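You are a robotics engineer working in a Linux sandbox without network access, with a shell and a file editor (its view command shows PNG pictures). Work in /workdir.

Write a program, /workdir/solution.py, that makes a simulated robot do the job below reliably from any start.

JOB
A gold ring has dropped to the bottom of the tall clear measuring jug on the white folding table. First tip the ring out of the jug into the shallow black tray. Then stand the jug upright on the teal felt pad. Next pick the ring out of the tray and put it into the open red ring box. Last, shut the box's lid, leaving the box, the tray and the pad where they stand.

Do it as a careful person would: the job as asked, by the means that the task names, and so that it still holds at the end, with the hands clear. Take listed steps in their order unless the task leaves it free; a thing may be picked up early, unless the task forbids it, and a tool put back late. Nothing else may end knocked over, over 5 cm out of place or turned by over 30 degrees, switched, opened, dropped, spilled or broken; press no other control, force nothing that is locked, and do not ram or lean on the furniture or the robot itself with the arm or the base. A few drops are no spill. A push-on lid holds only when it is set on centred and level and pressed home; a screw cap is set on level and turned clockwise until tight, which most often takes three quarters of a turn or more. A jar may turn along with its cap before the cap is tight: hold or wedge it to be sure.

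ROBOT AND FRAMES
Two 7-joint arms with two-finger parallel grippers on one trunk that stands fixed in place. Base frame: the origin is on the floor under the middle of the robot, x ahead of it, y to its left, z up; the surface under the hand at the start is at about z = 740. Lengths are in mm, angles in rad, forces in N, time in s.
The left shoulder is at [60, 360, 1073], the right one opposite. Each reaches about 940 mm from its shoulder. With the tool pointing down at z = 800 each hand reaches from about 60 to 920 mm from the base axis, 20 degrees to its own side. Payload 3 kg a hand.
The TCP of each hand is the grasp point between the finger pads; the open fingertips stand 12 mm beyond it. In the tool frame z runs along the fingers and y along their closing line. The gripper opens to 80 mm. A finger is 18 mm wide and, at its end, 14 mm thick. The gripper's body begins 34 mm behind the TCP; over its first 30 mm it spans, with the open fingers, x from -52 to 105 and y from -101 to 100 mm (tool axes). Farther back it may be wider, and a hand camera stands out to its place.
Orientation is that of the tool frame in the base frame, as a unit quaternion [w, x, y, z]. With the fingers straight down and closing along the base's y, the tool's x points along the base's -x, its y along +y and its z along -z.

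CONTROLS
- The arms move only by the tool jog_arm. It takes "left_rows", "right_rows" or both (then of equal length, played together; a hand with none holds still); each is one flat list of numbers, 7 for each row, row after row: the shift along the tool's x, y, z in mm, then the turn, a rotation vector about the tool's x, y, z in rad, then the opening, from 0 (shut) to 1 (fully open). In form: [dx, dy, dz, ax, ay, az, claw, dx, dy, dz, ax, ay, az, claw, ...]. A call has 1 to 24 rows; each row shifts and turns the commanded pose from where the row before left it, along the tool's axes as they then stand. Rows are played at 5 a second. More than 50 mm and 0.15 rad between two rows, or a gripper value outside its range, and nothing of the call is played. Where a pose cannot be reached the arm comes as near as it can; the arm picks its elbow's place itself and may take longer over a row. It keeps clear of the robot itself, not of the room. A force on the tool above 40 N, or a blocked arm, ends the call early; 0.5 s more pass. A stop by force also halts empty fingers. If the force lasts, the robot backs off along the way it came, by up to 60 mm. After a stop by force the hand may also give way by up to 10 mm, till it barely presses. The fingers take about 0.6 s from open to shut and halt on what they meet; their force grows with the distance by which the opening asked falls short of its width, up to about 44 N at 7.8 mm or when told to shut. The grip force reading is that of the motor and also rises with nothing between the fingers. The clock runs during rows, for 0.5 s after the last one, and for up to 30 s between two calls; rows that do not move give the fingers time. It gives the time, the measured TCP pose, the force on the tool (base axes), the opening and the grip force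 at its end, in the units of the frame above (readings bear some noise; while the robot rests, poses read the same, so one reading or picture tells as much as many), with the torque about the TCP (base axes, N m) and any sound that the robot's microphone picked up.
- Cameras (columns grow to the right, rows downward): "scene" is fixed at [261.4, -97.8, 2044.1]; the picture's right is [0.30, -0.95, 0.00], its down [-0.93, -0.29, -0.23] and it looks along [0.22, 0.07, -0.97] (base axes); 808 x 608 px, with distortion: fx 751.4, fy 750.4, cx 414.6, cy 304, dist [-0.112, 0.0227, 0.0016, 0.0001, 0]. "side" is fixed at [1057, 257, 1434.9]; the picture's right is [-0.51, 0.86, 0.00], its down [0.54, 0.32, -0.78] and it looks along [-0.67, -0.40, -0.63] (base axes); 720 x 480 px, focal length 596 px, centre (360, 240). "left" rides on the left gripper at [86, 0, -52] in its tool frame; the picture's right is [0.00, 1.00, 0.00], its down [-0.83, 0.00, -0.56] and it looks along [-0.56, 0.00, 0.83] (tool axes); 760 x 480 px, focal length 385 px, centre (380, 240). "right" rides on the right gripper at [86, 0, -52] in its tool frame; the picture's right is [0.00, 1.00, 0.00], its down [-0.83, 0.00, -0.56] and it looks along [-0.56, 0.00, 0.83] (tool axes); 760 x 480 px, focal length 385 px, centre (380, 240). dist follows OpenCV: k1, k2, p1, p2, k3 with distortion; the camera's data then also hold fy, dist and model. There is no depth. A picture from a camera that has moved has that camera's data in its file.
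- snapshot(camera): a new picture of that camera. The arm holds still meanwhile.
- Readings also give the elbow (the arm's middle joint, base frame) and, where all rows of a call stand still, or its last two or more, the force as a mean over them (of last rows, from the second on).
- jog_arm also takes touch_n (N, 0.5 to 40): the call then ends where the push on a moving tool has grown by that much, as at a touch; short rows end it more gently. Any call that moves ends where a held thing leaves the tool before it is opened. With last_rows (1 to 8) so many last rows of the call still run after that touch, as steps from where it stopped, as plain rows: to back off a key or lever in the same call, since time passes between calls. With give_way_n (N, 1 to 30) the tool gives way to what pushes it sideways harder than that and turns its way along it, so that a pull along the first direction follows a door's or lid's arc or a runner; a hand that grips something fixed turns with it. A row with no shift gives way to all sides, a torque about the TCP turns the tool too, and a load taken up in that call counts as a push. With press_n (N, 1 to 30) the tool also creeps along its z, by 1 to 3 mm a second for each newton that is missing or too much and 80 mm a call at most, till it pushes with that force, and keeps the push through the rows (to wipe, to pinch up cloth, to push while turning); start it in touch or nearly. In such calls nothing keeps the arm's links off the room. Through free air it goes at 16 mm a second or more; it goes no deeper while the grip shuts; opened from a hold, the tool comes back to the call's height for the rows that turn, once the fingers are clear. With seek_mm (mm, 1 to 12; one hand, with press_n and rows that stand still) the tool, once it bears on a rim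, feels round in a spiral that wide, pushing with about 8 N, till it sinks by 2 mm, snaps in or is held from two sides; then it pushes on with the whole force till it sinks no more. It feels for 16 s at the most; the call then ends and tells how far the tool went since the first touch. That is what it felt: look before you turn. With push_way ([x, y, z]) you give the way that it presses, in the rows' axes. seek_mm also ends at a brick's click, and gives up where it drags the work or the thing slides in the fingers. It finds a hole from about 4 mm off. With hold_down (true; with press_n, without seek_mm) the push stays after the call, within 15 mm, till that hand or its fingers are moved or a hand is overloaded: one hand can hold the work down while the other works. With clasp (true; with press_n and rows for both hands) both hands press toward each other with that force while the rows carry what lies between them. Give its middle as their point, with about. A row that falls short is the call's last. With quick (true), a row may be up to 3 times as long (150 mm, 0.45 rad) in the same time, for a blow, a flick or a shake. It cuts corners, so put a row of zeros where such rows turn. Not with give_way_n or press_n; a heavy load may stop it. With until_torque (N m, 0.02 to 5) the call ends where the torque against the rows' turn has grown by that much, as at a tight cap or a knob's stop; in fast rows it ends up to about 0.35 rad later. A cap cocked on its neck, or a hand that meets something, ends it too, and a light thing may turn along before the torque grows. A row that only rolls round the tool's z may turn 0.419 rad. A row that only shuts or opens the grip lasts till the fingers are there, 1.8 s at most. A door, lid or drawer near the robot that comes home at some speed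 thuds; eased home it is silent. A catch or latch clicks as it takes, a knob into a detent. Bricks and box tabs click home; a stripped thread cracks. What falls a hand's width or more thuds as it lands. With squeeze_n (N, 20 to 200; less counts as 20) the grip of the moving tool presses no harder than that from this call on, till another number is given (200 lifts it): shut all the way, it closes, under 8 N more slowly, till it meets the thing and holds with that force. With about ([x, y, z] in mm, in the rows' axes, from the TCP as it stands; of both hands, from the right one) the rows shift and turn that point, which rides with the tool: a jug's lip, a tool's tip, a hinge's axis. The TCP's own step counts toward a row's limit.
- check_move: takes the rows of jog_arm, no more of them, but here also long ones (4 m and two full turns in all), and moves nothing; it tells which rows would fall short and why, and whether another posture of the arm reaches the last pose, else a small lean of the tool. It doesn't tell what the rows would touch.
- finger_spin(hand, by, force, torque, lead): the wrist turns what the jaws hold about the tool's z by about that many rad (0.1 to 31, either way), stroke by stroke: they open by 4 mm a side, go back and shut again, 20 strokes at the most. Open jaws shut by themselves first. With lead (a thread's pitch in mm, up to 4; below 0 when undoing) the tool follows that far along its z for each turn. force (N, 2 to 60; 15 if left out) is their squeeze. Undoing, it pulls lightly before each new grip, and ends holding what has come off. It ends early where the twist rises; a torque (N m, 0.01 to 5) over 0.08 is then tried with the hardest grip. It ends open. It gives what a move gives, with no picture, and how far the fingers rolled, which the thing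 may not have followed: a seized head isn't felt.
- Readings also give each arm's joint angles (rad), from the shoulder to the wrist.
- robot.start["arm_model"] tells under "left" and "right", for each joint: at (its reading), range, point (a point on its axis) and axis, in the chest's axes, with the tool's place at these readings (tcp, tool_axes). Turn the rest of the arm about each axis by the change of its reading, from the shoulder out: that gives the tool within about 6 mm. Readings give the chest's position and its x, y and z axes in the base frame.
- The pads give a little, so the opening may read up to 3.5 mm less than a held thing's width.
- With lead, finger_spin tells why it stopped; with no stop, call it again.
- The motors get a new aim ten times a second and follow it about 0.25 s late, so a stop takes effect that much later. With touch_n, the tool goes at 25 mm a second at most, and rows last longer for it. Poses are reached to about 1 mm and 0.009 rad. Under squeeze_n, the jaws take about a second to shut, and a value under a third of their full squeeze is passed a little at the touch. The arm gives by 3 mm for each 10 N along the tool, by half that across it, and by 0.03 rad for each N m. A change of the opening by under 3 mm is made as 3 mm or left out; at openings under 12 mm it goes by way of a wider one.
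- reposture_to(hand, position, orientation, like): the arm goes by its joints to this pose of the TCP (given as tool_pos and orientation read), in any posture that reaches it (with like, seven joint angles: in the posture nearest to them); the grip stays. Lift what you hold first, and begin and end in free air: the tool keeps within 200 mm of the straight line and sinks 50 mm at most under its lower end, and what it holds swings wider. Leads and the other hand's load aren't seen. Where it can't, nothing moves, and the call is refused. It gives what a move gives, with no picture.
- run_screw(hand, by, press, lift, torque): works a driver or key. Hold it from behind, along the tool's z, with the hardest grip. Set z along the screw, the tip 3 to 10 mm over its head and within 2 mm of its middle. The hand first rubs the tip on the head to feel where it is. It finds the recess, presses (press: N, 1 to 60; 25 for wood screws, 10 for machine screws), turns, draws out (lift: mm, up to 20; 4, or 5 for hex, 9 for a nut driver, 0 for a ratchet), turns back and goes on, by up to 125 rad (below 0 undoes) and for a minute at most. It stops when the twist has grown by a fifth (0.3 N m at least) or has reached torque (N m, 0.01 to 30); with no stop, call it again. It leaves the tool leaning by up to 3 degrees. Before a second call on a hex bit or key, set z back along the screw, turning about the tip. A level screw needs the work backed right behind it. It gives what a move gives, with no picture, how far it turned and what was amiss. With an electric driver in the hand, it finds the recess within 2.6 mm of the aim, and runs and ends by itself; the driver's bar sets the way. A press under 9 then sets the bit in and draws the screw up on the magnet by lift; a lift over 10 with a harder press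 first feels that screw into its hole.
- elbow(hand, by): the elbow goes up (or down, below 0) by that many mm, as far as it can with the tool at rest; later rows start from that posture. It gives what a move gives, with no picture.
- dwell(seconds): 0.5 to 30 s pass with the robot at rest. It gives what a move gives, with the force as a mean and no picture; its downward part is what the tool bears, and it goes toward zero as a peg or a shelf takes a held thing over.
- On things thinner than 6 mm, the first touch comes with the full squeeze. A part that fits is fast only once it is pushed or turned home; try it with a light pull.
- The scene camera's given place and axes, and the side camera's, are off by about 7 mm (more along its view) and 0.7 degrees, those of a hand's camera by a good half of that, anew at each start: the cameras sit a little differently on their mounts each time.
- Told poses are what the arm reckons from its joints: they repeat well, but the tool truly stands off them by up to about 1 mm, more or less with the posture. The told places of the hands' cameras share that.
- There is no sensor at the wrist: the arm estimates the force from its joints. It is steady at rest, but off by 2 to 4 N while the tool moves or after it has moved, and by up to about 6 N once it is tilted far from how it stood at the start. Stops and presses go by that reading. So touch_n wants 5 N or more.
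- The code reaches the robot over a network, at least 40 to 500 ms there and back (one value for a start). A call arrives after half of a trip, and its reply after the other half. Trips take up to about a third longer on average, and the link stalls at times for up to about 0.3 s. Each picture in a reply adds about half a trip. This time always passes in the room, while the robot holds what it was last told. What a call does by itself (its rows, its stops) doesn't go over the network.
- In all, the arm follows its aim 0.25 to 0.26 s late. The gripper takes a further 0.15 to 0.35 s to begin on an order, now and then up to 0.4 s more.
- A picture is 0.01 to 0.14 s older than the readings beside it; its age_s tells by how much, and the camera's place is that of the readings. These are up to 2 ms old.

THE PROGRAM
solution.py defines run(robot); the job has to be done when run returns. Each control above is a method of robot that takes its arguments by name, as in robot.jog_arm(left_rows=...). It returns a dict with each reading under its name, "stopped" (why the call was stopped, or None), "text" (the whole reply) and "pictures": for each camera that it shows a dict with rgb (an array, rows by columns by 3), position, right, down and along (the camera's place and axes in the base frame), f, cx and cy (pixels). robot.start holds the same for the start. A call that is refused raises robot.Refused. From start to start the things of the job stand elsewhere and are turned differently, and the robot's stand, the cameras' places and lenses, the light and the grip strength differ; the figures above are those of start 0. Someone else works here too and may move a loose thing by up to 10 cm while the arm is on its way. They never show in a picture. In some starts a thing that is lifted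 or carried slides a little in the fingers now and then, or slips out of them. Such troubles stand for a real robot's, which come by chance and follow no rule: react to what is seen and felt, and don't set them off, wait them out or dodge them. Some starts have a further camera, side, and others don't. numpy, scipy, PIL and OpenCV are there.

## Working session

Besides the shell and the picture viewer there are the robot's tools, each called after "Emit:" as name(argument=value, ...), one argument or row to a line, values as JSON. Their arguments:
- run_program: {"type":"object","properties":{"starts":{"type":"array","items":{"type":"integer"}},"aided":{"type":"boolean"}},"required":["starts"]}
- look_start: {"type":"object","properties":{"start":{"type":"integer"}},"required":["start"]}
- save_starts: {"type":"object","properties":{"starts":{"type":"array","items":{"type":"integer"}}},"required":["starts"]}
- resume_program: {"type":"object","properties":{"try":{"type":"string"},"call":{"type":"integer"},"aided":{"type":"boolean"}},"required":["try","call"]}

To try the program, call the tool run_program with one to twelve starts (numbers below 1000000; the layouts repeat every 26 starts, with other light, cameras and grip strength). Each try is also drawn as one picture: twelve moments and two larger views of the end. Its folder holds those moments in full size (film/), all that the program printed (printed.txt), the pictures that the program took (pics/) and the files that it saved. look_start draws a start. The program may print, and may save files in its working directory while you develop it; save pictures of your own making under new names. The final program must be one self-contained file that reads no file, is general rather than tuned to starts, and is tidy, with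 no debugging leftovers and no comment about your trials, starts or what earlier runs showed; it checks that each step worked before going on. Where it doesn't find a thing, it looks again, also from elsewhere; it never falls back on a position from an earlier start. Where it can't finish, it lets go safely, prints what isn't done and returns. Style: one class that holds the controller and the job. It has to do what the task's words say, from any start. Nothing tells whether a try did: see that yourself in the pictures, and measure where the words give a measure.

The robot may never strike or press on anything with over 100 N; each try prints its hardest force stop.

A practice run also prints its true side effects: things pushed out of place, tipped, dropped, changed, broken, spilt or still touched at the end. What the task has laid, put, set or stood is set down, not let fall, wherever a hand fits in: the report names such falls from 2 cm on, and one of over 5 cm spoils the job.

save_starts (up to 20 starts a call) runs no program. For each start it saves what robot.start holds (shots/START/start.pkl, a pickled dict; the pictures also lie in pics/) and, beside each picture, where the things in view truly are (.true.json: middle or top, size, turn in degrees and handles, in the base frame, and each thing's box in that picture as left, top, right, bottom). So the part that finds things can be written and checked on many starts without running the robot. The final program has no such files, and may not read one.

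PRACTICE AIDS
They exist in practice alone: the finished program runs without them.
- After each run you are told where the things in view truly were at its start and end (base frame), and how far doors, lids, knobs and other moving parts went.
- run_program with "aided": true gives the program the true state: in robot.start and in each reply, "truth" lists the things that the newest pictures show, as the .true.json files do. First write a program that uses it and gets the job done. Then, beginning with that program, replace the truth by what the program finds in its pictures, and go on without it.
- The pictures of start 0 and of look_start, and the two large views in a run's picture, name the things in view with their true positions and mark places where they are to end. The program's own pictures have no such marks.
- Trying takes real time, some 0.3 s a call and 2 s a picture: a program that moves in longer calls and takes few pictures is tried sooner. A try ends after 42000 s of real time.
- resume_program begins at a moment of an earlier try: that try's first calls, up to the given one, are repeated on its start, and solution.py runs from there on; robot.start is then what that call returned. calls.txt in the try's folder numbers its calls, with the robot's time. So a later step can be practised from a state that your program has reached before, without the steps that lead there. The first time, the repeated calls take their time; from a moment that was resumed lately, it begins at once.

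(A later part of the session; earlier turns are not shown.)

```bash
cd /workdir && cat src/a_head.py src/b_vision.py
```

```text
"""Tip a ring from a jug into a tray, stand the jug on its pad, box the ring and shut the box.

Lengths are in mm and angles in rad. A pose is a 4 x 4 matrix in the base frame, a place is
(x, y, yaw) on the table, and a pixel is the complex number column + row * 1j.
"""
import itertools
import math
from types import SimpleNamespace

import cv2
import numpy as np
from scipy.ndimage import maximum_filter
from scipy.optimize import least_squares
from scipy.spatial import cKDTree
from scipy.spatial.transform import Rotation

X, Y, Z = np.eye(3)
DEG = math.pi / 180
HANDS = ("right", "left")
OTHER = {"left": "right", "right": "left"}
TABLE = 740.0
AREA = (150.0, 1050.0, -650.0, 450.0)

# The things, each in its own frame with z = 0 on the table. The jug's spout, the box's hinge
# and the long sides of tray and pad lie along x.
JUG_RIM, JUG_FOOT, JUG_HEIGHT, HANDLE_WIDTH = 60.0, 47.0, 120.0, 22.0
JUG_LIP = np.array([71.0, 0.0, JUG_HEIGHT])
JUG_HOLD = np.array([-93.0, 0.0, 105.0])
PAD_HALF, PAD_TOP = (75.0, 55.0), 6.5
TRAY_HALF, TRAY_RIM, TRAY_FLOOR = (99.0, 59.0), 24.0, 4.0
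BOX_HALF, BOX_RIM, BOX_FLOOR = 30.0, 28.0, 12.0
HINGE = np.array([31.0, 0.0, BOX_RIM])
LID_OPEN, LID_LENGTH, LID_THICK = 100 * DEG, 61.0, 18.0
CLASP_TIP, CLASP_SPAN, CLASP_HALF = 66.7, (2.0, 6.7), 8.0
RING_OUTER, RING_INNER, RING_HEIGHT = 11.6, 7.8, 8.0
BULK = {"jug": [((-62, -62, 0), (72, 62, 122)), ((-103, -12, 20), (-55, 12, 115))],
        "pad": [((-75, -55, 0), (75, 55, 8))],
        "tray": [((-100, -60, 0), (100, 60, 25))],
        "box": [((-30, -30, 0), (30, 30, 30)), ((28, -30, 25), (60, 30, 94))]}

# The hand, in the tool frame.
TIP, FINGER_HALF, FINGER_THICK, FULL_OPENING = 12.0, 9.0, 14.0, 80.0
CAMERA = np.array([[0.0, -0.827, -0.5622, 86.0],
                   [1.0, 0.0, 0.0, 0.0],
                   [0.0, -0.5622, 0.827, -52.0],
                   [0.0, 0.0, 0.0, 1.0]])
HAND_BLOCKS = np.array([[(-32, -102, -105), (32, 102, -34)],
                        [(-52, -18, -80), (-27, 18, -44)],
                        [(70, -24, -79), (106, 24, -48)],
                        [(25, -24, -105), (85, 24, -72)],
                        [(-50, -50, -160), (50, 50, -105)],
                        [(0, -70, -150), (95, 70, -115)]], float)


# ---------------------------------------------------------------------------------- geometry

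def frame(position=(0, 0, 0), turn=(0, 0, 0)):
    pose = np.eye(4)
    pose[:3, :3] = cv2.Rodrigues(np.asarray(turn, float))[0]
    pose[:3, 3] = position
    return pose


def spin(turn):
    return frame(turn=turn)


def on_table(place, height=0.0):
    return frame((place[0], place[1], TABLE + height), place[2] * Z)


def pointing_down(yaw, lean=(0, 0, 0)):
    """The tool with its camera on the side opposite to yaw, then turned by the vector lean."""
    return spin(lean) @ spin(yaw * Z) @ spin(math.pi * Y)


def apply(pose, points):
    return np.asarray(points, float) @ pose[:3, :3].T + pose[:3, 3]


def unapply(pose, points):
    return (np.asarray(points, float) - pose[:3, 3]) @ pose[:3, :3]


def heading(angle):
    return np.stack([np.cos(angle), np.sin(angle), np.zeros_like(angle)], -1)


def grid(*axes):
    return np.array(list(itertools.product(*axes)), float)


def between(start, end, share):
    """Poses part of the way from start to end; both are stacks of poses."""
    turns = Rotation.from_matrix(end[:, :3, :3] @ start[:, :3, :3].transpose(0, 2, 1))
    poses = start + share * (end - start)
    poses[:, :3, :3] = Rotation.from_rotvec(share * turns.as_rotvec()).as_matrix() @ start[:, :3, :3]
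    return poses


def apart(start, end):
    """The distance and the angle between poses, or between stacks of them."""
    trace = (start[..., :3, :3] * end[..., :3, :3]).sum((-1, -2))
    return (np.linalg.norm(end[..., :3, 3] - start[..., :3, 3], axis=-1),
            np.arccos(np.clip((trace - 1) / 2, -1, 1)))


def rounded(half, radius, height):
    """The corner points of a level rectangle with round corners, anticlockwise."""
    angles = np.repeat(np.arange(4), 4) * math.pi / 2 + np.tile(np.arange(4), 4) * math.pi / 6
    corners = np.repeat([(1, 1), (-1, 1), (-1, -1), (1, -1)], 4, 0) * np.subtract(half, radius)
    return np.c_[corners, np.full(16, height)] + radius * heading(angles)


def slab(half, radius, bottom, top, bevel_below, bevel_above):
    """The corner points of a block with round corners and rounded edges below and above."""
    layers = []
    for angle in (0, math.pi / 4, math.pi / 2):
        for height, bevel, inward in ((bottom, bevel_below, 1), (top, bevel_above, -1)):
            inset = bevel * (1 - math.cos(angle))
            layers.append(rounded(np.subtract(half, inset), radius - inset,
                                  height + inward * bevel * (1 - math.sin(angle))))
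    return np.vstack(layers)


def strokes(corners, spacing, closed=True):
    """Evenly spread points along a line through the corners, and the line's direction at each."""
    corners = np.vstack([corners, corners[:1]]) if closed else np.asarray(corners, float)
    legs = np.diff(corners, axis=0)
    lengths = np.linalg.norm(legs, axis=1) + 1e-9
    ends = np.cumsum(lengths)
    along = np.arange(spacing / 2, ends[-1], spacing)
    leg = np.searchsorted(ends, along)
    directions = legs[leg] / lengths[leg, None]
    return corners[leg + 1] - directions * (ends[leg] - along)[:, None], directions


def circle(radius, height, start=0.0, end=2 * math.pi):
    return radius * heading(np.linspace(start, end, 48)) + height * Z


def lid_frame(angle):
    """In this frame the lid reaches from its hinge along -x and is thick along z."""
    return frame(HINGE, angle * Y)


def solids(kind, lid=LID_OPEN):
    """The convex parts that make up the look of pad, tray or box."""
    if kind == "pad":
        return [slab(PAD_HALF, 7.7, 0, 6.8, 3, 3)]
    if kind == "tray":
        return [slab(TRAY_HALF, 10.5, 0, 23.5, 6.5, 0)]
    shell = slab((29.4, 29.8), 7.5, 1.7, 16.5, 5.2, 5.9) - 32.1 * X
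    return [slab((29.9, 29.9), 7.9, 0, 27.5, 5.3, 1), apply(lid_frame(lid), shell)]


def jug_lines():
    """The rim with its spout, and both sides of the handle."""
    lines = [np.vstack([JUG_LIP, circle(JUG_RIM, JUG_HEIGHT, 28 * DEG, 332 * DEG), JUG_LIP])]
    for side in (-HANDLE_WIDTH / 2, HANDLE_WIDTH / 2):
        lines.append([(-62, side, 108), (-82, side, 108), (-92, side, 103), (-96, side, 92)])
    return lines


def finger_blocks(opening):
    """The tip and the wider root of each finger, as lowest and highest corners."""
    inner = opening / 2
    blocks = np.array([[(-FINGER_HALF, inner, -6), (FINGER_HALF, inner + FINGER_THICK, TIP)],
                       [(-11, inner, -34), (11, inner + 25, -8)]])
    return np.vstack([blocks, np.sort(blocks * (1, -1, 1), axis=1)])


# ------------------------------------------------------------------------------------ vision

def project(view, points):
    local = unapply(view.pose, points)
    depth = np.maximum(local[..., 2], 1e-3)
    return (local[..., 0] + 1j * local[..., 1]) / depth * view.focus + view.centre


def sample(image, pixels):
    """The image's values at a 2-d array of pixels, and zero outside of it."""
    where = np.clip(np.dstack([pixels.real, pixels.imag]), -9, 9999).astype(np.float32)
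    if np.iscomplexobj(image):
        return cv2.remap(image[..., None].view(np.float32), where, None, cv2.INTER_LINEAR) @ (1, 1j)
    return cv2.remap(image, where, None, cv2.INTER_LINEAR)


def polygon(pixels):
    return np.c_[pixels.real, pixels.imag].astype(np.float32)


def cover(view, pose, block):
    """Mark the part of a view that shows a block as not free."""
    corners = project(view, apply(pose, grid(*(block + [[-1.5], [1.5]]).T)))
    cv2.fillConvexPoly(view.free, cv2.convexHull(polygon(corners)).astype(np.int32), 0)


def make_view(picture, tool, opening, mount):
    """A hand camera's picture with its white balanced, its pose, and the part free of fingers."""
    rgb = picture["rgb"].astype(np.float32)
    view = SimpleNamespace(pose=tool @ mount, focus=picture["f"], free=np.ones(rgb.shape[:2], np.float32),
                           centre=complex(picture["cx"] - 0.5, picture["cy"] - 0.5))
    for block in finger_blocks(opening):
        cover(view, tool, block)
    colours = rgb[::4, ::4][view.free[::4, ::4] > 0]
    light = colours.min(1)
    white = np.median(colours[light >= 0.8 * np.percentile(light, 95)], axis=0)
    view.rgb = rgb / np.maximum(white, 1)
    return view


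def calibrate(picture, opening):
    """The camera's pose on the hand, from where it shows the dark tips of the open fingers."""
    view = make_view(picture, np.eye(4), opening, CAMERA)
    grey = cv2.GaussianBlur(picture["rgb"].astype(np.float32).mean(2), (0, 0), 0.7)
    seams = []
    for side in (-1, 1):
        seams.append((side, grid([8.8], [side * (opening / 2 + 9.4)], np.linspace(-3, 8, 12))))
        seams.append((side, grid(np.linspace(-7, 7, 12), [side * (opening / 2 + 8.55)], [-4.93])))
    points = np.vstack([seam for _, seam in seams])

    def pixels(error):
        view.pose = frame(error[:3]) @ frame(CAMERA[:3, 3], error[3:]) @ frame(-CAMERA[:3, 3]) @ CAMERA
        return project(view, points)

    normals = []
    for (side, _), line in zip(seams, pixels(np.zeros(6)).reshape(4, -1)):
        normal = 1j * (line[-1] - line[0]) / abs(line[-1] - line[0])
        normals += [normal * np.sign(normal.real) * side] * len(line)
    normals = np.array(normals)
    spread = np.repeat([3.0, 0.004], 3)
    shifts = grid(*[np.arange(-9, 9.1, 1.0)] * 3)
    lines = np.array([pixels(np.r_[shift, 0, 0, 0]) for shift in shifts])
    dark = np.log(grey + 20)
    step = np.minimum(sample(dark, lines + 3 * normals) - sample(dark, lines - 3 * normals), 0.5)
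    error = np.r_[shifts[np.argmax(step.mean(1) - 3e-4 * (shifts ** 2).sum(1))], 0, 0, 0]
    for reach in (6, 4):
        offsets = np.arange(-reach, reach + 0.1, 0.25)
        profile = sample(grey, pixels(error)[:, None] + normals[:, None] * offsets)
        rise = profile[:, 4:] - profile[:, :-4]
        rise = np.maximum(rise - 0.6 * rise.max(1, keepdims=True), 0) + 1e-9
        edges = pixels(error) + normals * (rise @ offsets[2:-2]) / rise.sum(1)
        error = least_squares(lambda e: np.r_[((pixels(e) - edges) / normals).real / 2, e / spread],
                              error, x_scale=spread, loss="soft_l1").x
    pixels(error)
    return view.pose


def plan_points(area, step, height):
    """A level grid of points with x down its rows and y along its columns."""
    xs, ys = np.meshgrid(np.arange(area[0], area[1], step), np.arange(area[2], area[3], step),
                         indexing="ij")
    return np.dstack([xs, ys, np.full_like(xs, height)])


def peaks(score, window, count):
    tops = np.argwhere(score == maximum_filter(score, window))
    return [tuple(top) for top in tops[np.argsort(-score[tuple(tops.T)])[:count]]]


def tint(view, kind):
    """A one-channel picture in which the thing stands out."""
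    red, green, blue = np.moveaxis(view.rgb, 2, 0)
    if kind == "pad":
        return np.minimum(green, blue) - red
    if kind == "box":
        return red - green - 2 * np.abs(green - blue)
    if kind == "ring":
        return np.minimum(red - blue, 2 * (green - blue)) / (red + 0.08)
    return -0.4 * np.log(view.rgb.mean(2) + 0.1)


def edge_field(image, free, blur, kind):
    """Edge directions as complex numbers of size up to 1. Clear glass has no darker side, so for
    the jug their angles are doubled, and much fainter edges count."""
    smooth = cv2.GaussianBlur(image, (0, 0), blur)
    slope = (cv2.Sobel(smooth, -1, 1, 0) + 1j * cv2.Sobel(smooth, -1, 0, 1)) * (blur / 8)
    size = np.abs(slope) + 1e-9
    if kind == "jug":
        return (free * slope ** 2 / (size * (size + 0.003))).astype(np.complex64)
    return (free * slope / (size + 0.02)).astype(np.complex64)


def outline(view, kind, place, lid):
    """Points and directions, in the thing's frame, of the edges that the view should show."""
    if kind == "jug":
        lines = [strokes(line, spacing, False) for line, spacing in zip(jug_lines(), (4, 1.5, 1.5))]
        return [np.vstack(part) for part in zip(*lines)]
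    pose = on_table(place)
    parts = solids(kind, lid)
    shown = [polygon(project(view, apply(pose, part))) for part in parts]
    hulls = [cv2.convexHull(corners, returnPoints=False)[:, 0] for corners in shown]
    lines = []
    for index, part in enumerate(parts):
        points, directions = strokes(part[hulls[index]], 4)
        bare = np.ones(len(points), bool)
        if len(parts) == 2:
            cover = shown[1 - index][hulls[1 - index]]
            bare = np.array([cv2.pointPolygonTest(cover, pixel, True) < -2
                             for pixel in polygon(project(view, apply(pose, points))).tolist()])
        lines.append((points[bare], directions[bare]))
    return [np.vstack(part) for part in zip(*lines)]


def agreement(view, field, kind, places, lid, share):
    """How well the picture's edges bear out the thing at each of some neighbouring places.
    It costs nothing that part of the outline is out of sight, as long as this share is seen."""
    points, directions = outline(view, kind, places.mean(0), lid)
    poses = np.array([on_table(place) for place in places])

    def pixels(local):
        return project(view, local @ poses[:, :3, :3].transpose(0, 2, 1) + poses[:, None, :3, 3])

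    here = pixels(points)
    inward = 1j * (pixels(points + directions) - here)
    inward /= np.abs(inward) + 1e-9
    fit = (sample(field, here) * inward.conj() ** (2 if kind == "jug" else 1)).real
    return fit.mean(1) / max(sample(view.free, here).mean(), share)


def guesses(view, kind):
    """Rough places at which the picture, seen as a plan, has an outline like the thing's top."""
    top, step, yaws, count = {
        "jug": (circle(JUG_RIM, JUG_HEIGHT), 2.0, [0.0], 3),
        "pad": (rounded(PAD_HALF, 8, 5), 4.0, np.arange(0, 180, 7.5) * DEG, 2),
        "tray": (rounded(TRAY_HALF, 10, 18), 4.0, np.arange(0, 180, 5) * DEG, 5),
        "box": (rounded((BOX_HALF, BOX_HALF), 8, 22), 4.0, np.arange(0, 90, 15) * DEG, 3)}[kind]
    plan = plan_points(AREA, step, TABLE + top[0, 2])
    pixels = project(view, plan)
    free = cv2.erode(sample(view.free, pixels), np.ones((7, 7)))
    field = edge_field(sample(cv2.GaussianBlur(tint(view, kind), (0, 0), 0.8), pixels), free, 1.0, kind)
    points, directions = strokes(top, step)
    reach = int(np.linalg.norm(points[:, :2], axis=1).max() / step) + 2
    scores = []
    for yaw in yaws:
        cells = np.round(apply(spin(yaw * Z), points)[:, :2] / step).astype(int) + reach
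        inward = apply(spin((yaw + math.pi / 2) * Z), directions) @ (1j, 1, 0)
        kernel = np.zeros((2 * reach + 1,) * 2, np.complex64)
        kernel[tuple(cells.T)] = inward ** (2 if kind == "jug" else 1)
        scores.append(sum(cv2.filter2D(part(field).copy(), -1, part(kernel).copy(),
                                       borderType=cv2.BORDER_CONSTANT) for part in (np.real, np.imag)))
    scores = np.array(scores)
    return [np.r_[plan[cell][:2], yaws[scores.argmax(0)[cell]]]
            for cell in peaks(scores.max(0), int(40 / step), count)]


def refine(view, kind, starts, lid, share=0.9):
    """The score (0 to 1) and the place of the best match near any of some starting places."""
    image = tint(view, kind)
    pixel = np.linalg.norm(on_table(starts[0])[:3, 3] - view.pose[:3, 3]) / view.focus
    size = {"box": 45.0, "jug": 70.0}.get(kind, 100.0)
    for step in (3.0, 1.2, 0.4):
        blur = max(step / pixel, 1.0)
        field = edge_field(image, view.free, min(blur, 1.5) if kind == "jug" else blur, kind)
        moves = grid(*[np.arange(-2, 3) * step] * 3) / (1, 1, size)
        scores = np.array([agreement(view, field, kind, start + moves, lid, share) for start in starts])
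        start, move = np.unravel_index(scores.argmax(), scores.shape)
        starts = [starts[start] + moves[move]]
    return scores.max(), starts[0]


def find_thing(view, kind, lid=LID_OPEN):
    """The score and the place of the best match for jug, pad, tray or box anywhere in the view."""
    turns = np.arange(0, 360, 15 if kind in ("jug", "box") else 360) * DEG
    return max((refine(view, kind, guess + np.outer(turns, Z), lid) for guess in guesses(view, kind)),
               key=lambda match: match[0])
```

```bash
cd /workdir && cat src/c_vision2.py; cat wrap.py stub.py lg.sh simall.sh; cat solution.py
```

```text
def fit_ring(view, gold, spot, floor):
    """The ring, flat or on its edge, whose shape best matches the gold near a spot on a floor."""
    step, size = 0.5, 40
    centre = np.r_[spot[:2], TABLE + floor + RING_HEIGHT]
    plan = plan_points(np.repeat(spot[:2], 2) + 32 * np.array([-1, 1, -1, 1]), step, centre[2])
    seen = sample(gold, project(view, plan))
    radius, angle, height = grid(np.linspace(RING_INNER, RING_OUTER, 9), np.arange(0, 360, 2) * DEG,
                                 np.linspace(-0.5, 0.5, 9) * RING_HEIGHT).T
    body = radius[:, None] * heading(angle) + height[:, None] * Z
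    eye, rings = view.pose[:3, 3], []
    for axis in [Z, *heading(np.arange(0, 180, 12) * DEG)]:
        flat = axis[2] == 1
        middle = np.r_[spot[:2], TABLE + floor + (RING_HEIGHT / 2 if flat else RING_OUTER)]
        rays = apply(frame(middle, np.cross(Z, axis) * math.pi / 2), body) - eye
        shadow = eye + rays * (centre[2] - eye[2]) / rays[:, 2:]
        cells = np.clip(np.round((shadow - centre)[:, :2] / step).astype(int) + size, 0, 2 * size)
        shape = np.zeros((2 * size + 1,) * 2, np.float32)
        np.maximum.at(shape, tuple(cells.T), np.where(rays[:, 2] > rays[:, 2].max() - 1 - 99 * (not flat), 1, 0.6))
        shape = cv2.GaussianBlur(cv2.morphologyEx(shape, cv2.MORPH_CLOSE, np.ones((3, 3))), (0, 0), 1.5)
        scores = cv2.matchTemplate(seen, shape, cv2.TM_CCOEFF_NORMED)
        row, column = np.unravel_index(scores.argmax(), scores.shape)
        shift = (plan[row + size, column + size] - centre) * (middle[2] - eye[2]) / (centre[2] - eye[2])
        rings.append(SimpleNamespace(score=scores.max(), middle=middle + shift, axis=axis, flat=flat, floor=floor))
    return max(rings, key=lambda ring: ring.score)


def find_rings(view, spot, reach, floor):
    """The rings that the view shows on a level floor around a spot, the best match first."""
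    plan = plan_points(np.repeat(spot[:2], 2) + reach * np.array([-1, 1, -1, 1]), 1.0, TABLE + floor + RING_HEIGHT)
    gold = np.clip(cv2.GaussianBlur(tint(view, "ring"), (0, 0), 0.6) * view.free, 0, 0.4)
    patches = (sample(gold, project(view, plan)) > 0.22).astype(np.uint8)
    _, _, sizes, middles = cv2.connectedComponentsWithStats(cv2.morphologyEx(patches, cv2.MORPH_CLOSE, np.ones((5, 5))))
    rings = [fit_ring(view, gold, plan[round(row), round(column)], floor)
             for (*_, width, height, area), (column, row) in zip(sizes[1:], middles[1:])
             if area > 60 and 13 < max(width, height) < 42]
    return sorted((ring for ring in rings if ring.score > GOOD_MATCH["ring"]), key=lambda ring: -ring.score)


def texture(view):
    """A half-size picture of the fine detail alone, and its camera matrix."""
    light = np.log(cv2.resize(cv2.GaussianBlur(view.rgb, (0, 0), 0.8), None, fx=0.5, fy=0.5,
                              interpolation=cv2.INTER_AREA) + 0.15)
    free = cv2.erode(view.free, np.ones((13, 13)))[::2, ::2]
    detail = (light - cv2.GaussianBlur(light, (0, 0), 2.5)) * free[..., None]
    centre = view.centre / 2 - 0.25 - 0.25j
    return detail, np.array([[view.focus / 2, 0, centre.real], [0, view.focus / 2, centre.imag], [0, 0, 1]])


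def relief(views):
    """Points above the table that the first view shows and the others bear out at the same height."""
    def dot(a, b):
        return cv2.blur(cv2.transform(a * b, np.ones((1, 3))), (7, 7))

    (detail, lens), *others = [texture(view) for view in views]
    origin, to_ray = views[0].pose[:3, 3], views[0].pose[:3, :3] @ np.linalg.inv(lens)
    energy = dot(detail, detail)
    drops = 1 / np.linspace(1 / (origin[2] - TABLE - 330), 1 / origin[2], 110)
    likeness = np.ones((len(drops),) + energy.shape, np.float32)
    for level, drop in enumerate(drops):
        for view, (seen, other_lens) in zip(views[1:], others):
            shift = np.eye(3) - np.outer(origin - view.pose[:3, 3], Z) / drop
            warped = cv2.warpPerspective(seen, other_lens @ view.pose[:3, :3].T @ shift @ to_ray, energy.shape[::-1],
                                         flags=cv2.INTER_LINEAR | cv2.WARP_INVERSE_MAP)
            likeness[level] = np.minimum(likeness[level], 2 * dot(detail, warped) / (energy + dot(warped, warped) + 2e-4))
    best = likeness.argmax(0)
    rivals = np.where(np.abs(np.arange(len(drops))[:, None, None] - best) > 4, likeness, 0).max(0)
    marked = (detail ** 2).sum(2) > 0.5 * energy
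    rows, columns = np.nonzero(marked & (likeness.max(0) > np.maximum(rivals + 0.15, 0.6)))
    rays = np.c_[columns, rows, np.ones(len(rows))] @ to_ray.T
    points = origin - rays / rays[:, 2:] * drops[best[rows, columns], None]
    return points[(points[:, 2] > TABLE + 45) & (rays[:, 2] < -0.2)]


def shows_bare(view, points):
    """Whether the view shows nothing but the even white of the table at each point."""
    light = np.log(cv2.GaussianBlur(view.rgb.min(2), (0, 0), 1.5) * view.free + 0.05)
    low, high = cv2.erode(light, np.ones((7, 7))), cv2.dilate(light, np.ones((7, 7)))
    return sample(np.float32((high - low < 0.06) & (low > -0.5)), project(view, points)[:, None])[:, 0] > 0.5


def find_clutter(views, places):
    """Points on whatever else stands on the table, from views that were taken in threes."""
    for view, (kind, place) in itertools.product(views, places.items()):
        for block in BULK[kind]:
            cover(view, on_table(place), np.array(block))
    clouds = [relief(group[first:] + group[:first])
              for group in zip(views[::3], views[1::3], views[2::3]) for first in range(3)]
    points = np.vstack(clouds)
    votes = sum(cKDTree(cloud).query_ball_point(points, 10, return_length=True) >= 3 for cloud in clouds)
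    points = points[votes >= 2]
    points = points[~np.any([shows_bare(view, points) for view in views], 0)]
    points = np.unique(np.round(points / 12), axis=0) * 12
    return points[cKDTree(points).query_ball_point(points, 40, return_length=True) >= 5]


def without(clutter, kind, place):
    """The clutter less the points that lie on a known thing or just over it."""
    local = unapply(on_table(place), clutter)
    return clutter[np.min([block_gap(local, np.add(block, [0 * Z, 50 * Z])) for block in BULK[kind]], 0) > 12]


def filled(clutter):
    """The points together with all that lies under them."""
    below = (clutter[:, None] - np.arange(0, 400, 12)[:, None] * Z).reshape(-1, 3)
    below = below[(below[:, 2] > TABLE + 20) & (below[:, 2] % 24 == 0)]
    return np.unique(np.vstack([clutter, below]), axis=0)
"""dev wrapper: logs truth + decisions to log.txt, saves views"""
import sys,pickle,time,traceback,numpy as np
sys.path.insert(0,'/workdir')
import job,tv
from job import *
NAMES={'measuring jug':'jug','parts tray':'tray','felt sleeve':'pad','ring':'ring','ring box':'box','ring box lid':'lid'}
def launch(robot,body=None,save=True,state=None):
    f=open('log.txt','w'); T={}; prev={}; S=dict(n=0,v=0,t=0)
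    def lp(*a): print(*a,file=f,flush=True)
    r1=lambda a,n=0:np.round(np.asarray(a,float),n).tolist() if n else np.round(np.asarray(a,float)).astype(int).tolist()
    def note(r):
        out=[]
        for t in r.get('truth') or []:
            n=t['name']; T[n]=t; v=np.r_[t['centre'],t.get('yaw',t.get('now')) or 0,t.get('tilt') or 0]
            if n in prev and np.abs(v-prev[n]).max()>1.5: out.append(f"{NAMES.get(n,n)}{r1(v)}"); prev[n]=v
            prev.setdefault(n,v)
        return out
    note(robot.start)
    class P:
        start=robot.start; Refused=robot.Refused
        def __getattr__(s,name):
            def g(**kw):
                S['n']+=1
                try: r=getattr(robot,name)(**kw)
                except robot.Refused as e: lp(S["n"],name,"REFUSED",str(e)[:200],[r1(v,2) for v in kw.values() if isinstance(v,list)]); raise
                h=kw.get('hand') or kw.get('camera') or next((k[:-5] for k in kw if k.endswith('_rows')),None)
                out=note(r); st=r.get('stopped'); S['t']=r.get('clock',S['t'])
                if name=='check_move':
                    if 'short' in r['text']: lp(S['n'],'check:',r['text'][:150])
                elif name in('jog_arm','reposture_to'):
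                    lp(S['n'],f"{S['t']:.0f}s",name[:3],h[0],r1(r[h+'_tool_pos'],1),'w',r[h+'_grip_width'],'Fz',r[h+'_wrist_force'][2],*out,*(['STOP',st[:90]] if st else []),*(['HEARD',r['heard']] if r.get('heard') else []),*(['SHORT'] if 'short' in r['text'] else []))
                elif out: lp(S['n'],name,*out)
                return r
            return g
    mv=job.make_view
    def make_view(pic,tool,w,mount):
        v=mv(pic,tool,w,mount); v.n=S['v']; S['v']+=1
        if save: pickle.dump(dict(pic={k:pic[k] for k in('rgb','f','cx','cy')},tool=tool,w=w,mount=mount,truth=dict(T)),open(f'v{v.n:02d}.pkl','wb'))
        return v
    job.make_view=make_view
    def keep(s): pickle.dump(({k:({a:b for a,b in v.items() if a!='pictures'} if k=='state' else v) for k,v in s.__dict__.items() if k not in('robot','lp','T')},dict(T)),open(f's{S["n"]}.pkl','wb'))
    def spy(mod,name,fmt):
        o=getattr(mod,name)
        def g(*a,**k):
            r=o(*a,**k); s=fmt(r,*a,**k)
            if s: lp('  ',s)
            return r
        setattr(mod,name,g)
    def ft(r,v,k,*a):
        if v.n<11 and not S.get('surveyed'): return
        e=r1(tv.perr(r[1],tv.tplace(T,k),k),1) if tv.KN[k] in T else r1(r[1],1)
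        return f'v{v.n} {k} {r[0]:.2f} err {e}'
    spy(job,'find_thing',ft)
    spy(job,'refine',lambda r,v,k,st,lid,share=0:len(st)==1 and k=='box' and f'lid {lid/DEG:.0f} '+ft(r,v,k))
    spy(job,'find_rings',lambda r,v,*a:f"v{v.n} rings {[(round(float(x.score),2),'F' if x.flat else 'U',r1(x.middle-(T['ring']['centre'] if 'ring' in T else 0),1)) for x in r[:3]]}")
    spy(RingJob,'best',lambda r,s,p,w:None if w.startswith('look') else f'plan {w}: {r.hand} #{r.index} gap {r.gap:.0f} score {r.score:.0f} q {r1(r.joints,1)}')
    spy(RingJob,'reachable',lambda r,s,p,w:f'plan {w}: {r.hand} #{r.index} gap {r.gap:.0f} score {r.score:.0f}')
    for n in('survey','empty_jug','stand_jug','box_ring','shut_lid','take_jug','take_ring'):
        if hasattr(RingJob,n): spy(RingJob,n,lambda r,s,*a,n=n:S.update(surveyed=1) or keep(s) or f'== {n} {r} t={S["t"]:.0f} cpu={time.process_time():.0f} call={S["n"]}')
    if state:
        d,t=pickle.load(open(state,'rb')); J=RingJob.__new__(RingJob); J.__dict__.update(d); J.robot=P(); J.state.update(robot.start); S['surveyed']=1
        for k in t: T.setdefault(k,t[k])
    else: J=RingJob(P())
    J.lp=lp; J.T=T
    try: (body or RingJob.run)(J)
    except Exception as e: lp(traceback.format_exc()[-900:]); print("EXC",repr(e)[:100])
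import sys; sys.path.insert(0,'/workdir')
import wrap
def run(robot): wrap.launch(robot)
# compact log view: sh lg.sh 014_1 [from-pattern]
f=runs/$(echo $1 | sed 's/_/_start/')/log.txt
awk -v p="${2:-== survey}" 'index($0,p){on=1} on' $f | grep -v '^ *File\|^    \|~~~\|^$\|^During\|^Traceback' | cut -c1-${3:-220}
(OMP_NUM_THREADS=1 python3 sim.py $(seq 0 12) > v/s1.txt 2>&1 & OMP_NUM_THREADS=1 python3 sim.py $(seq 13 25) > v/s2.txt 2>&1; wait); cat v/s1.txt v/s2.txt | cut -c1-250
import sys; sys.path.insert(0,'/workdir')
import wrap,job
from job import *
def body(J):
    om=J.move
    def move(hand,path,*a,**k):
        if len(path)>15:
            for i in range(0,len(path),3): r=om(hand,path[i:i+3],*a,**k)
            return r
        return om(hand,path,*a,**k)
    J.move=move
    J.shut_lid()
def run(robot): wrap.launch(robot,body,state='/workdir/runs/016_start8/s93.pkl')
```

```bash
cd /workdir && ls runs | tail -12; cat runs/017_start8/log.txt | cut -c1-220
```

```text
015_start41
015_start42
015_start43
015_start44
015_start45
016_start40
016_start41
016_start43
016_start44
016_start45
016_start8
017_start8
   plan shut the lid: left #373 gap 3 score -43 q [0.4, 1.1, 0.0, 0.9, 0.0, 0.6, -2.7]
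1 183s jog l [752.4, 1.6, 988.9] w 0.0 Fz -1.9
2 186s rep l [759.9, 34.4, 990.4] w 0.0 Fz -1.8
3 188s jog l [855.8, -10.4, 883.9] w 0.0 Fz 0.2
   lid 100 v0 box 0.77 err [0.4, -0.4, 0.0]
6 190s jog l [856.8, -11.2, 853.0] w 0.0 Fz -1.0
7 192s jog l [850.3, -7.5, 846.1] w 0.0 Fz 1.6 lid[860, 23, 799, 93, 0]
8 193s jog l [837.9, -0.9, 846.6] w 0.0 Fz 3.0 lid[854, 26, 801, 80, 0]
9 195s jog l [827.2, 6.2, 838.9] w 0.0 Fz 1.4 ring[832, 38, 765, -115, 22] box[831, 39, 764, -117, 22] lid[853, 28, 797, 35, 0]
10 196s jog l [815.8, 9.7, 838.0] w 0.0 Fz -1.7 ring[837, 36, 759, -115, 12] box[827, 41, 760, -117, 12] lid[844, 33, 797, 35, 0]
11 197s jog l [805.8, 16.5, 834.1] w 0.0 Fz -3.5 ring[836, 37, 756, -114, 0] box[827, 42, 754, -116, 0] lid[836, 37, 793, 34, 0]
12 199s jog l [795.7, 22.2, 826.9] w 0.0 Fz -2.5
13 200s jog l [787.1, 25.1, 817.9] w 0.0 Fz -2.0 lid[834, 38, 791, 27, 0]
14 201s jog l [783.0, 28.5, 809.4] w 0.0 Fz -0.1
15 203s jog l [817.3, 38.3, 817.1] w 0.0 Fz -1.9 ring[863, 43, 756, -111, 0] box[853, 48, 754, -113, 0] lid[859, 45, 789, 24, 0]
16 207s jog l [817.6, 38.1, 791.8] w 0.0 Fz 0.6 ring[876, 40, 756, -106, 0] box[867, 44, 754, -108, 0] lid[866, 44, 778, 0, 0] foundation bottle[902, 4, 787, -91, 0] foundation bottle cap[902, 4, 828, -91, 0] HEARD thud
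17 208s jog l [817.7, 38.2, 791.7] w 0.0 Fz 0.5
18 210s jog l [816.9, 38.7, 873.2] w 0.0 Fz -0.9
19 211s jog l [816.9, 38.4, 873.6] w 80.0 Fz -0.8
20 214s rep l [757.6, 79.1, 948.5] w 80.0 Fz -2.8
   lid 0 v1 box 0.07 err [-37.6, -4.0, -19.2]
   lid 25 v1 box 0.10 err [-35.2, 6.0, -4.4]
   lid 45 v1 box 0.11 err [-36.4, 6.8, 1.7]
   lid 65 v1 box 0.13 err [-36.0, 6.0, 1.7]
   lid 85 v1 box 0.11 err [-36.0, 5.2, 1.7]
   lid 100 v1 box 0.15 err [-43.2, 6.8, 1.2]
/wrap.py", line 45, in g
    r=o(*a,**k); s=fmt(r,*a,**k)
                   ~~~^^^^^^^^^^
  File "/workdir/wrap.py", line 59, in <lambda>
    if hasattr(RingJob,n): spy(RingJob,n,lambda r,s,*a,n=n:S.update(surveyed=1) or keep(s) or f'== {n} {r} t={S["t"]:.0f} cpu={time.process_time():.0f} call={S["n"]}')
                                                                                   ~~~~^^^
  File "/workdir/wrap.py", line 41, in keep
    def keep(s): pickle.dump(({k:({a:b for a,b in v.items() if a!='pictures'} if k=='state' else v) for k,v in s.__dict__.items() if k not in('robot','lp','T')},dict(T)),open(f's{S["n"]}.pkl','wb'))
                 ~~~~~~~~~~~^^^^^^^^^^^^^^^^^^^^^^^^^^^^^^^^^^^^^^^^^^^^^^^^^^^^^^^^^^^^^^^^^^^^^^^^^^^^^^^^^^^^^^^^^^^^^^^^^^^^^^^^^^^^^^^^^^^^^^^^^^^^^^^^^^^^^^^^^^^^^^^^^^^^^^^^^^^^^^^^^^^^^^^^^^
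AttributeError: Can't get local object 'body.<locals>.move'
```

```bash
cd /workdir && cat sim.py | head -120; cat pv.py; sh lg.sh 016_40 "== box_ring" 200
```

```text
"""offline kinematic mock: python3 sim.py 0 1 2 ... (checks planning only)"""
import sys,pickle,json,glob,time,traceback,numpy as np,job,tv
from job import *
CL=pickle.load(open('clutter.pkl','rb'))
def truth(s):
    T={}
    for f in glob.glob(f'shots/{s}/pics/*.true.json'):
        for t in json.load(open(f))['things']: T[t['name']]=t
    return T
class Refused(Exception): pass
def play(s,edit=None):
    st=pickle.load(open(f'shots/{s}/start.pkl','rb')); T=truth(s); W={k:tv.tplace(T,k) for k in tv.KN}
    if edit: edit(W)
    W['lid']=LID_OPEN; W['ring']=None; out=[]
    class R:
        start=st
        def check_move(s,**k): return dict(text='every row is in reach')
        def dwell(s,**k): return {}
        def snapshot(s,camera): return dict(pictures={camera:None})
        def put(s,h,q,P):
            x,y,z,w=Rotation.from_matrix(P[:3,:3]).as_quat()
            return {h+'_tool_pos':P[:3,3],h+'_orientation':[w,x,y,z],h+'_joint angles':q,'stopped':None}
        def reposture_to(s,hand,position,orientation,like):
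            P=frame(position,Rotation.from_quat(np.roll(orientation,-1)).as_rotvec()); q,sl=inverse(J.arms[hand],P[None],np.array([like]),10)
            if sl[0]<0: out.append('REFUSED'); raise Refused()
            return s.put(hand,q[0],P)
        def jog_arm(s,touch_n=None,**k):
            h=next(x[:-5] for x in k if x.endswith('_rows')); rows=np.reshape(k[h+'_rows'],(-1,7)); P=J.tool(h); path=[P]
            assert len(rows)<=24 and np.linalg.norm(rows[:,:3],axis=1).max()<=50 and np.linalg.norm(rows[:,3:6],axis=1).max()<=.15
            for r in rows: P=P@frame(r[:3],r[3:6]); path.append(P)
            tr,sl=follow(J.arms[h],J.joints(h)[None],np.array(path)[None])
            if sl[0]<0: out.append(f'short{P[:3,3].round()}')
            r=s.put(h,tr[0,-1],P); w=rows[-1,6]*80; held=W.get('held')
            if held and held[0]==h:
                if held[1]=='jug':
                    j=P@np.linalg.inv(held[2]); W['jug']=np.r_[j[:2,3],math.atan2(j[1,0],j[0,0])]
                    if min((p@np.linalg.inv(held[2]))[2,2] for p in path)<0: W['ring']=np.r_[W['tray'][:2]+(5,8),748]
                else: W['ring']=np.r_[apply(P,10*Z)[:2],756 if np.linalg.norm(P[:2,3]-W['box'][:2])<40 else 748]
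                if w>23: W['held']=None
                else: w=22
            elif w==0:
                if np.linalg.norm(apply(on_table(W['jug']),JUG_HOLD)-P[:3,3])<5: W['held']=(h,'jug',np.linalg.inv(on_table(W['jug']))@P); w=22
                elif W['ring'] is not None and np.linalg.norm(W['ring']-P[:3,3])<18: W['held']=(h,'ring'); w=22
                elif touch_n and np.linalg.norm(P[:2,3]-W['box'][:2])<30 and P[2,3]<800:
                    W['lid']=0; r=s.put(h,tr[0,-1],raised(P,786-apply(P,tip_corners(np.eye(4),0))[:,2].min())); r['stopped']='touch'
            r[h+'_grip_width']=w; return r
    R.Refused=Refused
    job.calibrate=lambda *a:CAMERA
    job.make_view=lambda p,t,w,m:SimpleNamespace(pose=t@m,free=np.ones((480,760),np.float32),focus=385.,centre=380+240j)
    job.find_thing=lambda v,k,*a:(0.8,W[k].copy())
    job.refine=lambda v,k,st,lid,*a:(0.8-(abs(lid-W['lid']) if k=='box' else 0),W[k].copy())
    job.find_rings=lambda v,*a:[] if W['ring'] is None else [SimpleNamespace(middle=W['ring'].copy(),flat=True,axis=Z,score=.9,floor=W['ring'][2]-744)]
    job.find_clutter=lambda v,p:np.round((CL[s%4]+np.r_[T['measuring jug']['centre'][:2],0])/12)*12
    class M(RingJob):
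        def best(s,p,w):
            r=RingJob.best(s,p,w); out.append(f"{w.split()[0]}:{r.hand[0]}{r.gap:.0f}"+(' z%s q4 %.2f'%((np.linalg.inv(on_table(W['box']))@r.path[0])[:2,2].round(2),r.joints[3]) if 'lid' in w else '')); return r
        def reachable(s,p,w):
            r=RingJob.reachable(s,p,w); out.append(f"{w.split()[0]}:{r.gap:.0f}"); return r
        def look(s,*a,**k):
            v=RingJob.look(s,*a,**k)
            if v is None: out.append('nolook')
            return v
    J=M(R()); t=time.time()
    try: J.run()
    except Exception as e: out.append(traceback.format_exc()[-500:] if not isinstance(e,RuntimeError) else repr(e))
    print(s,*out,f'{time.time()-t:.0f}s',flush=True)
if __name__=='__main__':
    for s in map(int,sys.argv[1:]): play(s)
import sys,pickle,cv2; from mont import mont
def load(f):
    from job import make_view
    d=pickle.load(open(f,'rb')); v=make_view(d['pic'],d['tool'],d['w'],d['mount']); v.truth=d['truth']; v.raw=d['pic']['rgb']; v.tool=d['tool']; return v
if __name__=='__main__':
    ims=[]
    for a in sys.argv[3:]:
        r,ns=a.split(':')
        for n in ns.split(','):
            im=pickle.load(open(f'runs/{r.replace("_","_start")}/v{int(n):02d}.pkl','rb'))['pic']['rgb'][...,::-1].copy(); cv2.putText(im,f'{r}:{n}',(3,20),0,0.7,(0,255,255),2); ims.append(im)
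    mont(ims,'v/a.png',int(sys.argv[1]),float(sys.argv[2]))
   == box_ring True t=176 cpu=21
   plan shut the lid: left #120 gap 28 score 52 q [0.0, 0.8, 0.4, 1.5, -0.2, 0.3, -3.2]
96 180s jog l [379.8, 560.2, 1149.9] w 0.0 Fz 0.3
97 183s rep r [379.5, -560.2, 1150.3] w 30.1 Fz 0.5
98 188s rep l [802.6, 86.7, 882.1] w 0.0 Fz -0.2
   lid 100 v21 box 0.74 err [0.0, -0.8, 0.1]
101 191s jog l [804.0, 85.4, 851.9] w 0.0 Fz 0.3
102 196s jog l [812.5, -1.3, 813.8] w 0.0 Fz 1.3 ring[816, 31, 756, -39, 0] box[814, 23, 754, 5, 0] lid[814, 25, 784, 13, 0]
103 197s jog l [811.2, 12.3, 816.7] w 0.0 Fz 0.9
104 201s jog l [811.8, 11.6, 801.2] w 0.0 Fz 2.5 ring[816, 34, 756, -39, 0] box[814, 25, 754, 5, 0] lid[814, 25, 777, 0, 0] STOP stopped in row 16 (left hand): the force on the tool changed by as much
105 203s jog l [811.6, 11.7, 801.0] w 0.0 Fz 2.0 STOP stopped in row 8 (left hand): the force on the tool changed by as much as was asked; the c
106 205s jog l [811.3, 12.2, 871.2] w 0.0 Fz 1.8
107 206s jog l [811.3, 12.2, 871.4] w 79.8 Fz 0.8
108 208s rep l [748.4, 66.3, 948.8] w 79.8 Fz 0.5
   lid 0 v22 box 0.84 err [-1.4, 1.0, 0.1]
   lid 25 v22 box 0.74 err [-3.4, -2.8, -1.7]
   lid 45 v22 box 0.36 err [-2.2, -2.8, 1.6]
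   lid 65 v22 box 0.37 err [0.2, -2.8, 0.9]
   lid 85 v22 box 0.37 err [0.4, -2.4, 0.1]
   lid 100 v22 box 0.32 err [0.0, -0.2, 1.1]
   == shut_lid True t=209 cpu=24
111 214s rep l [380.2, 560.7, 1150.0] w 79.8 Fz 0.0
```

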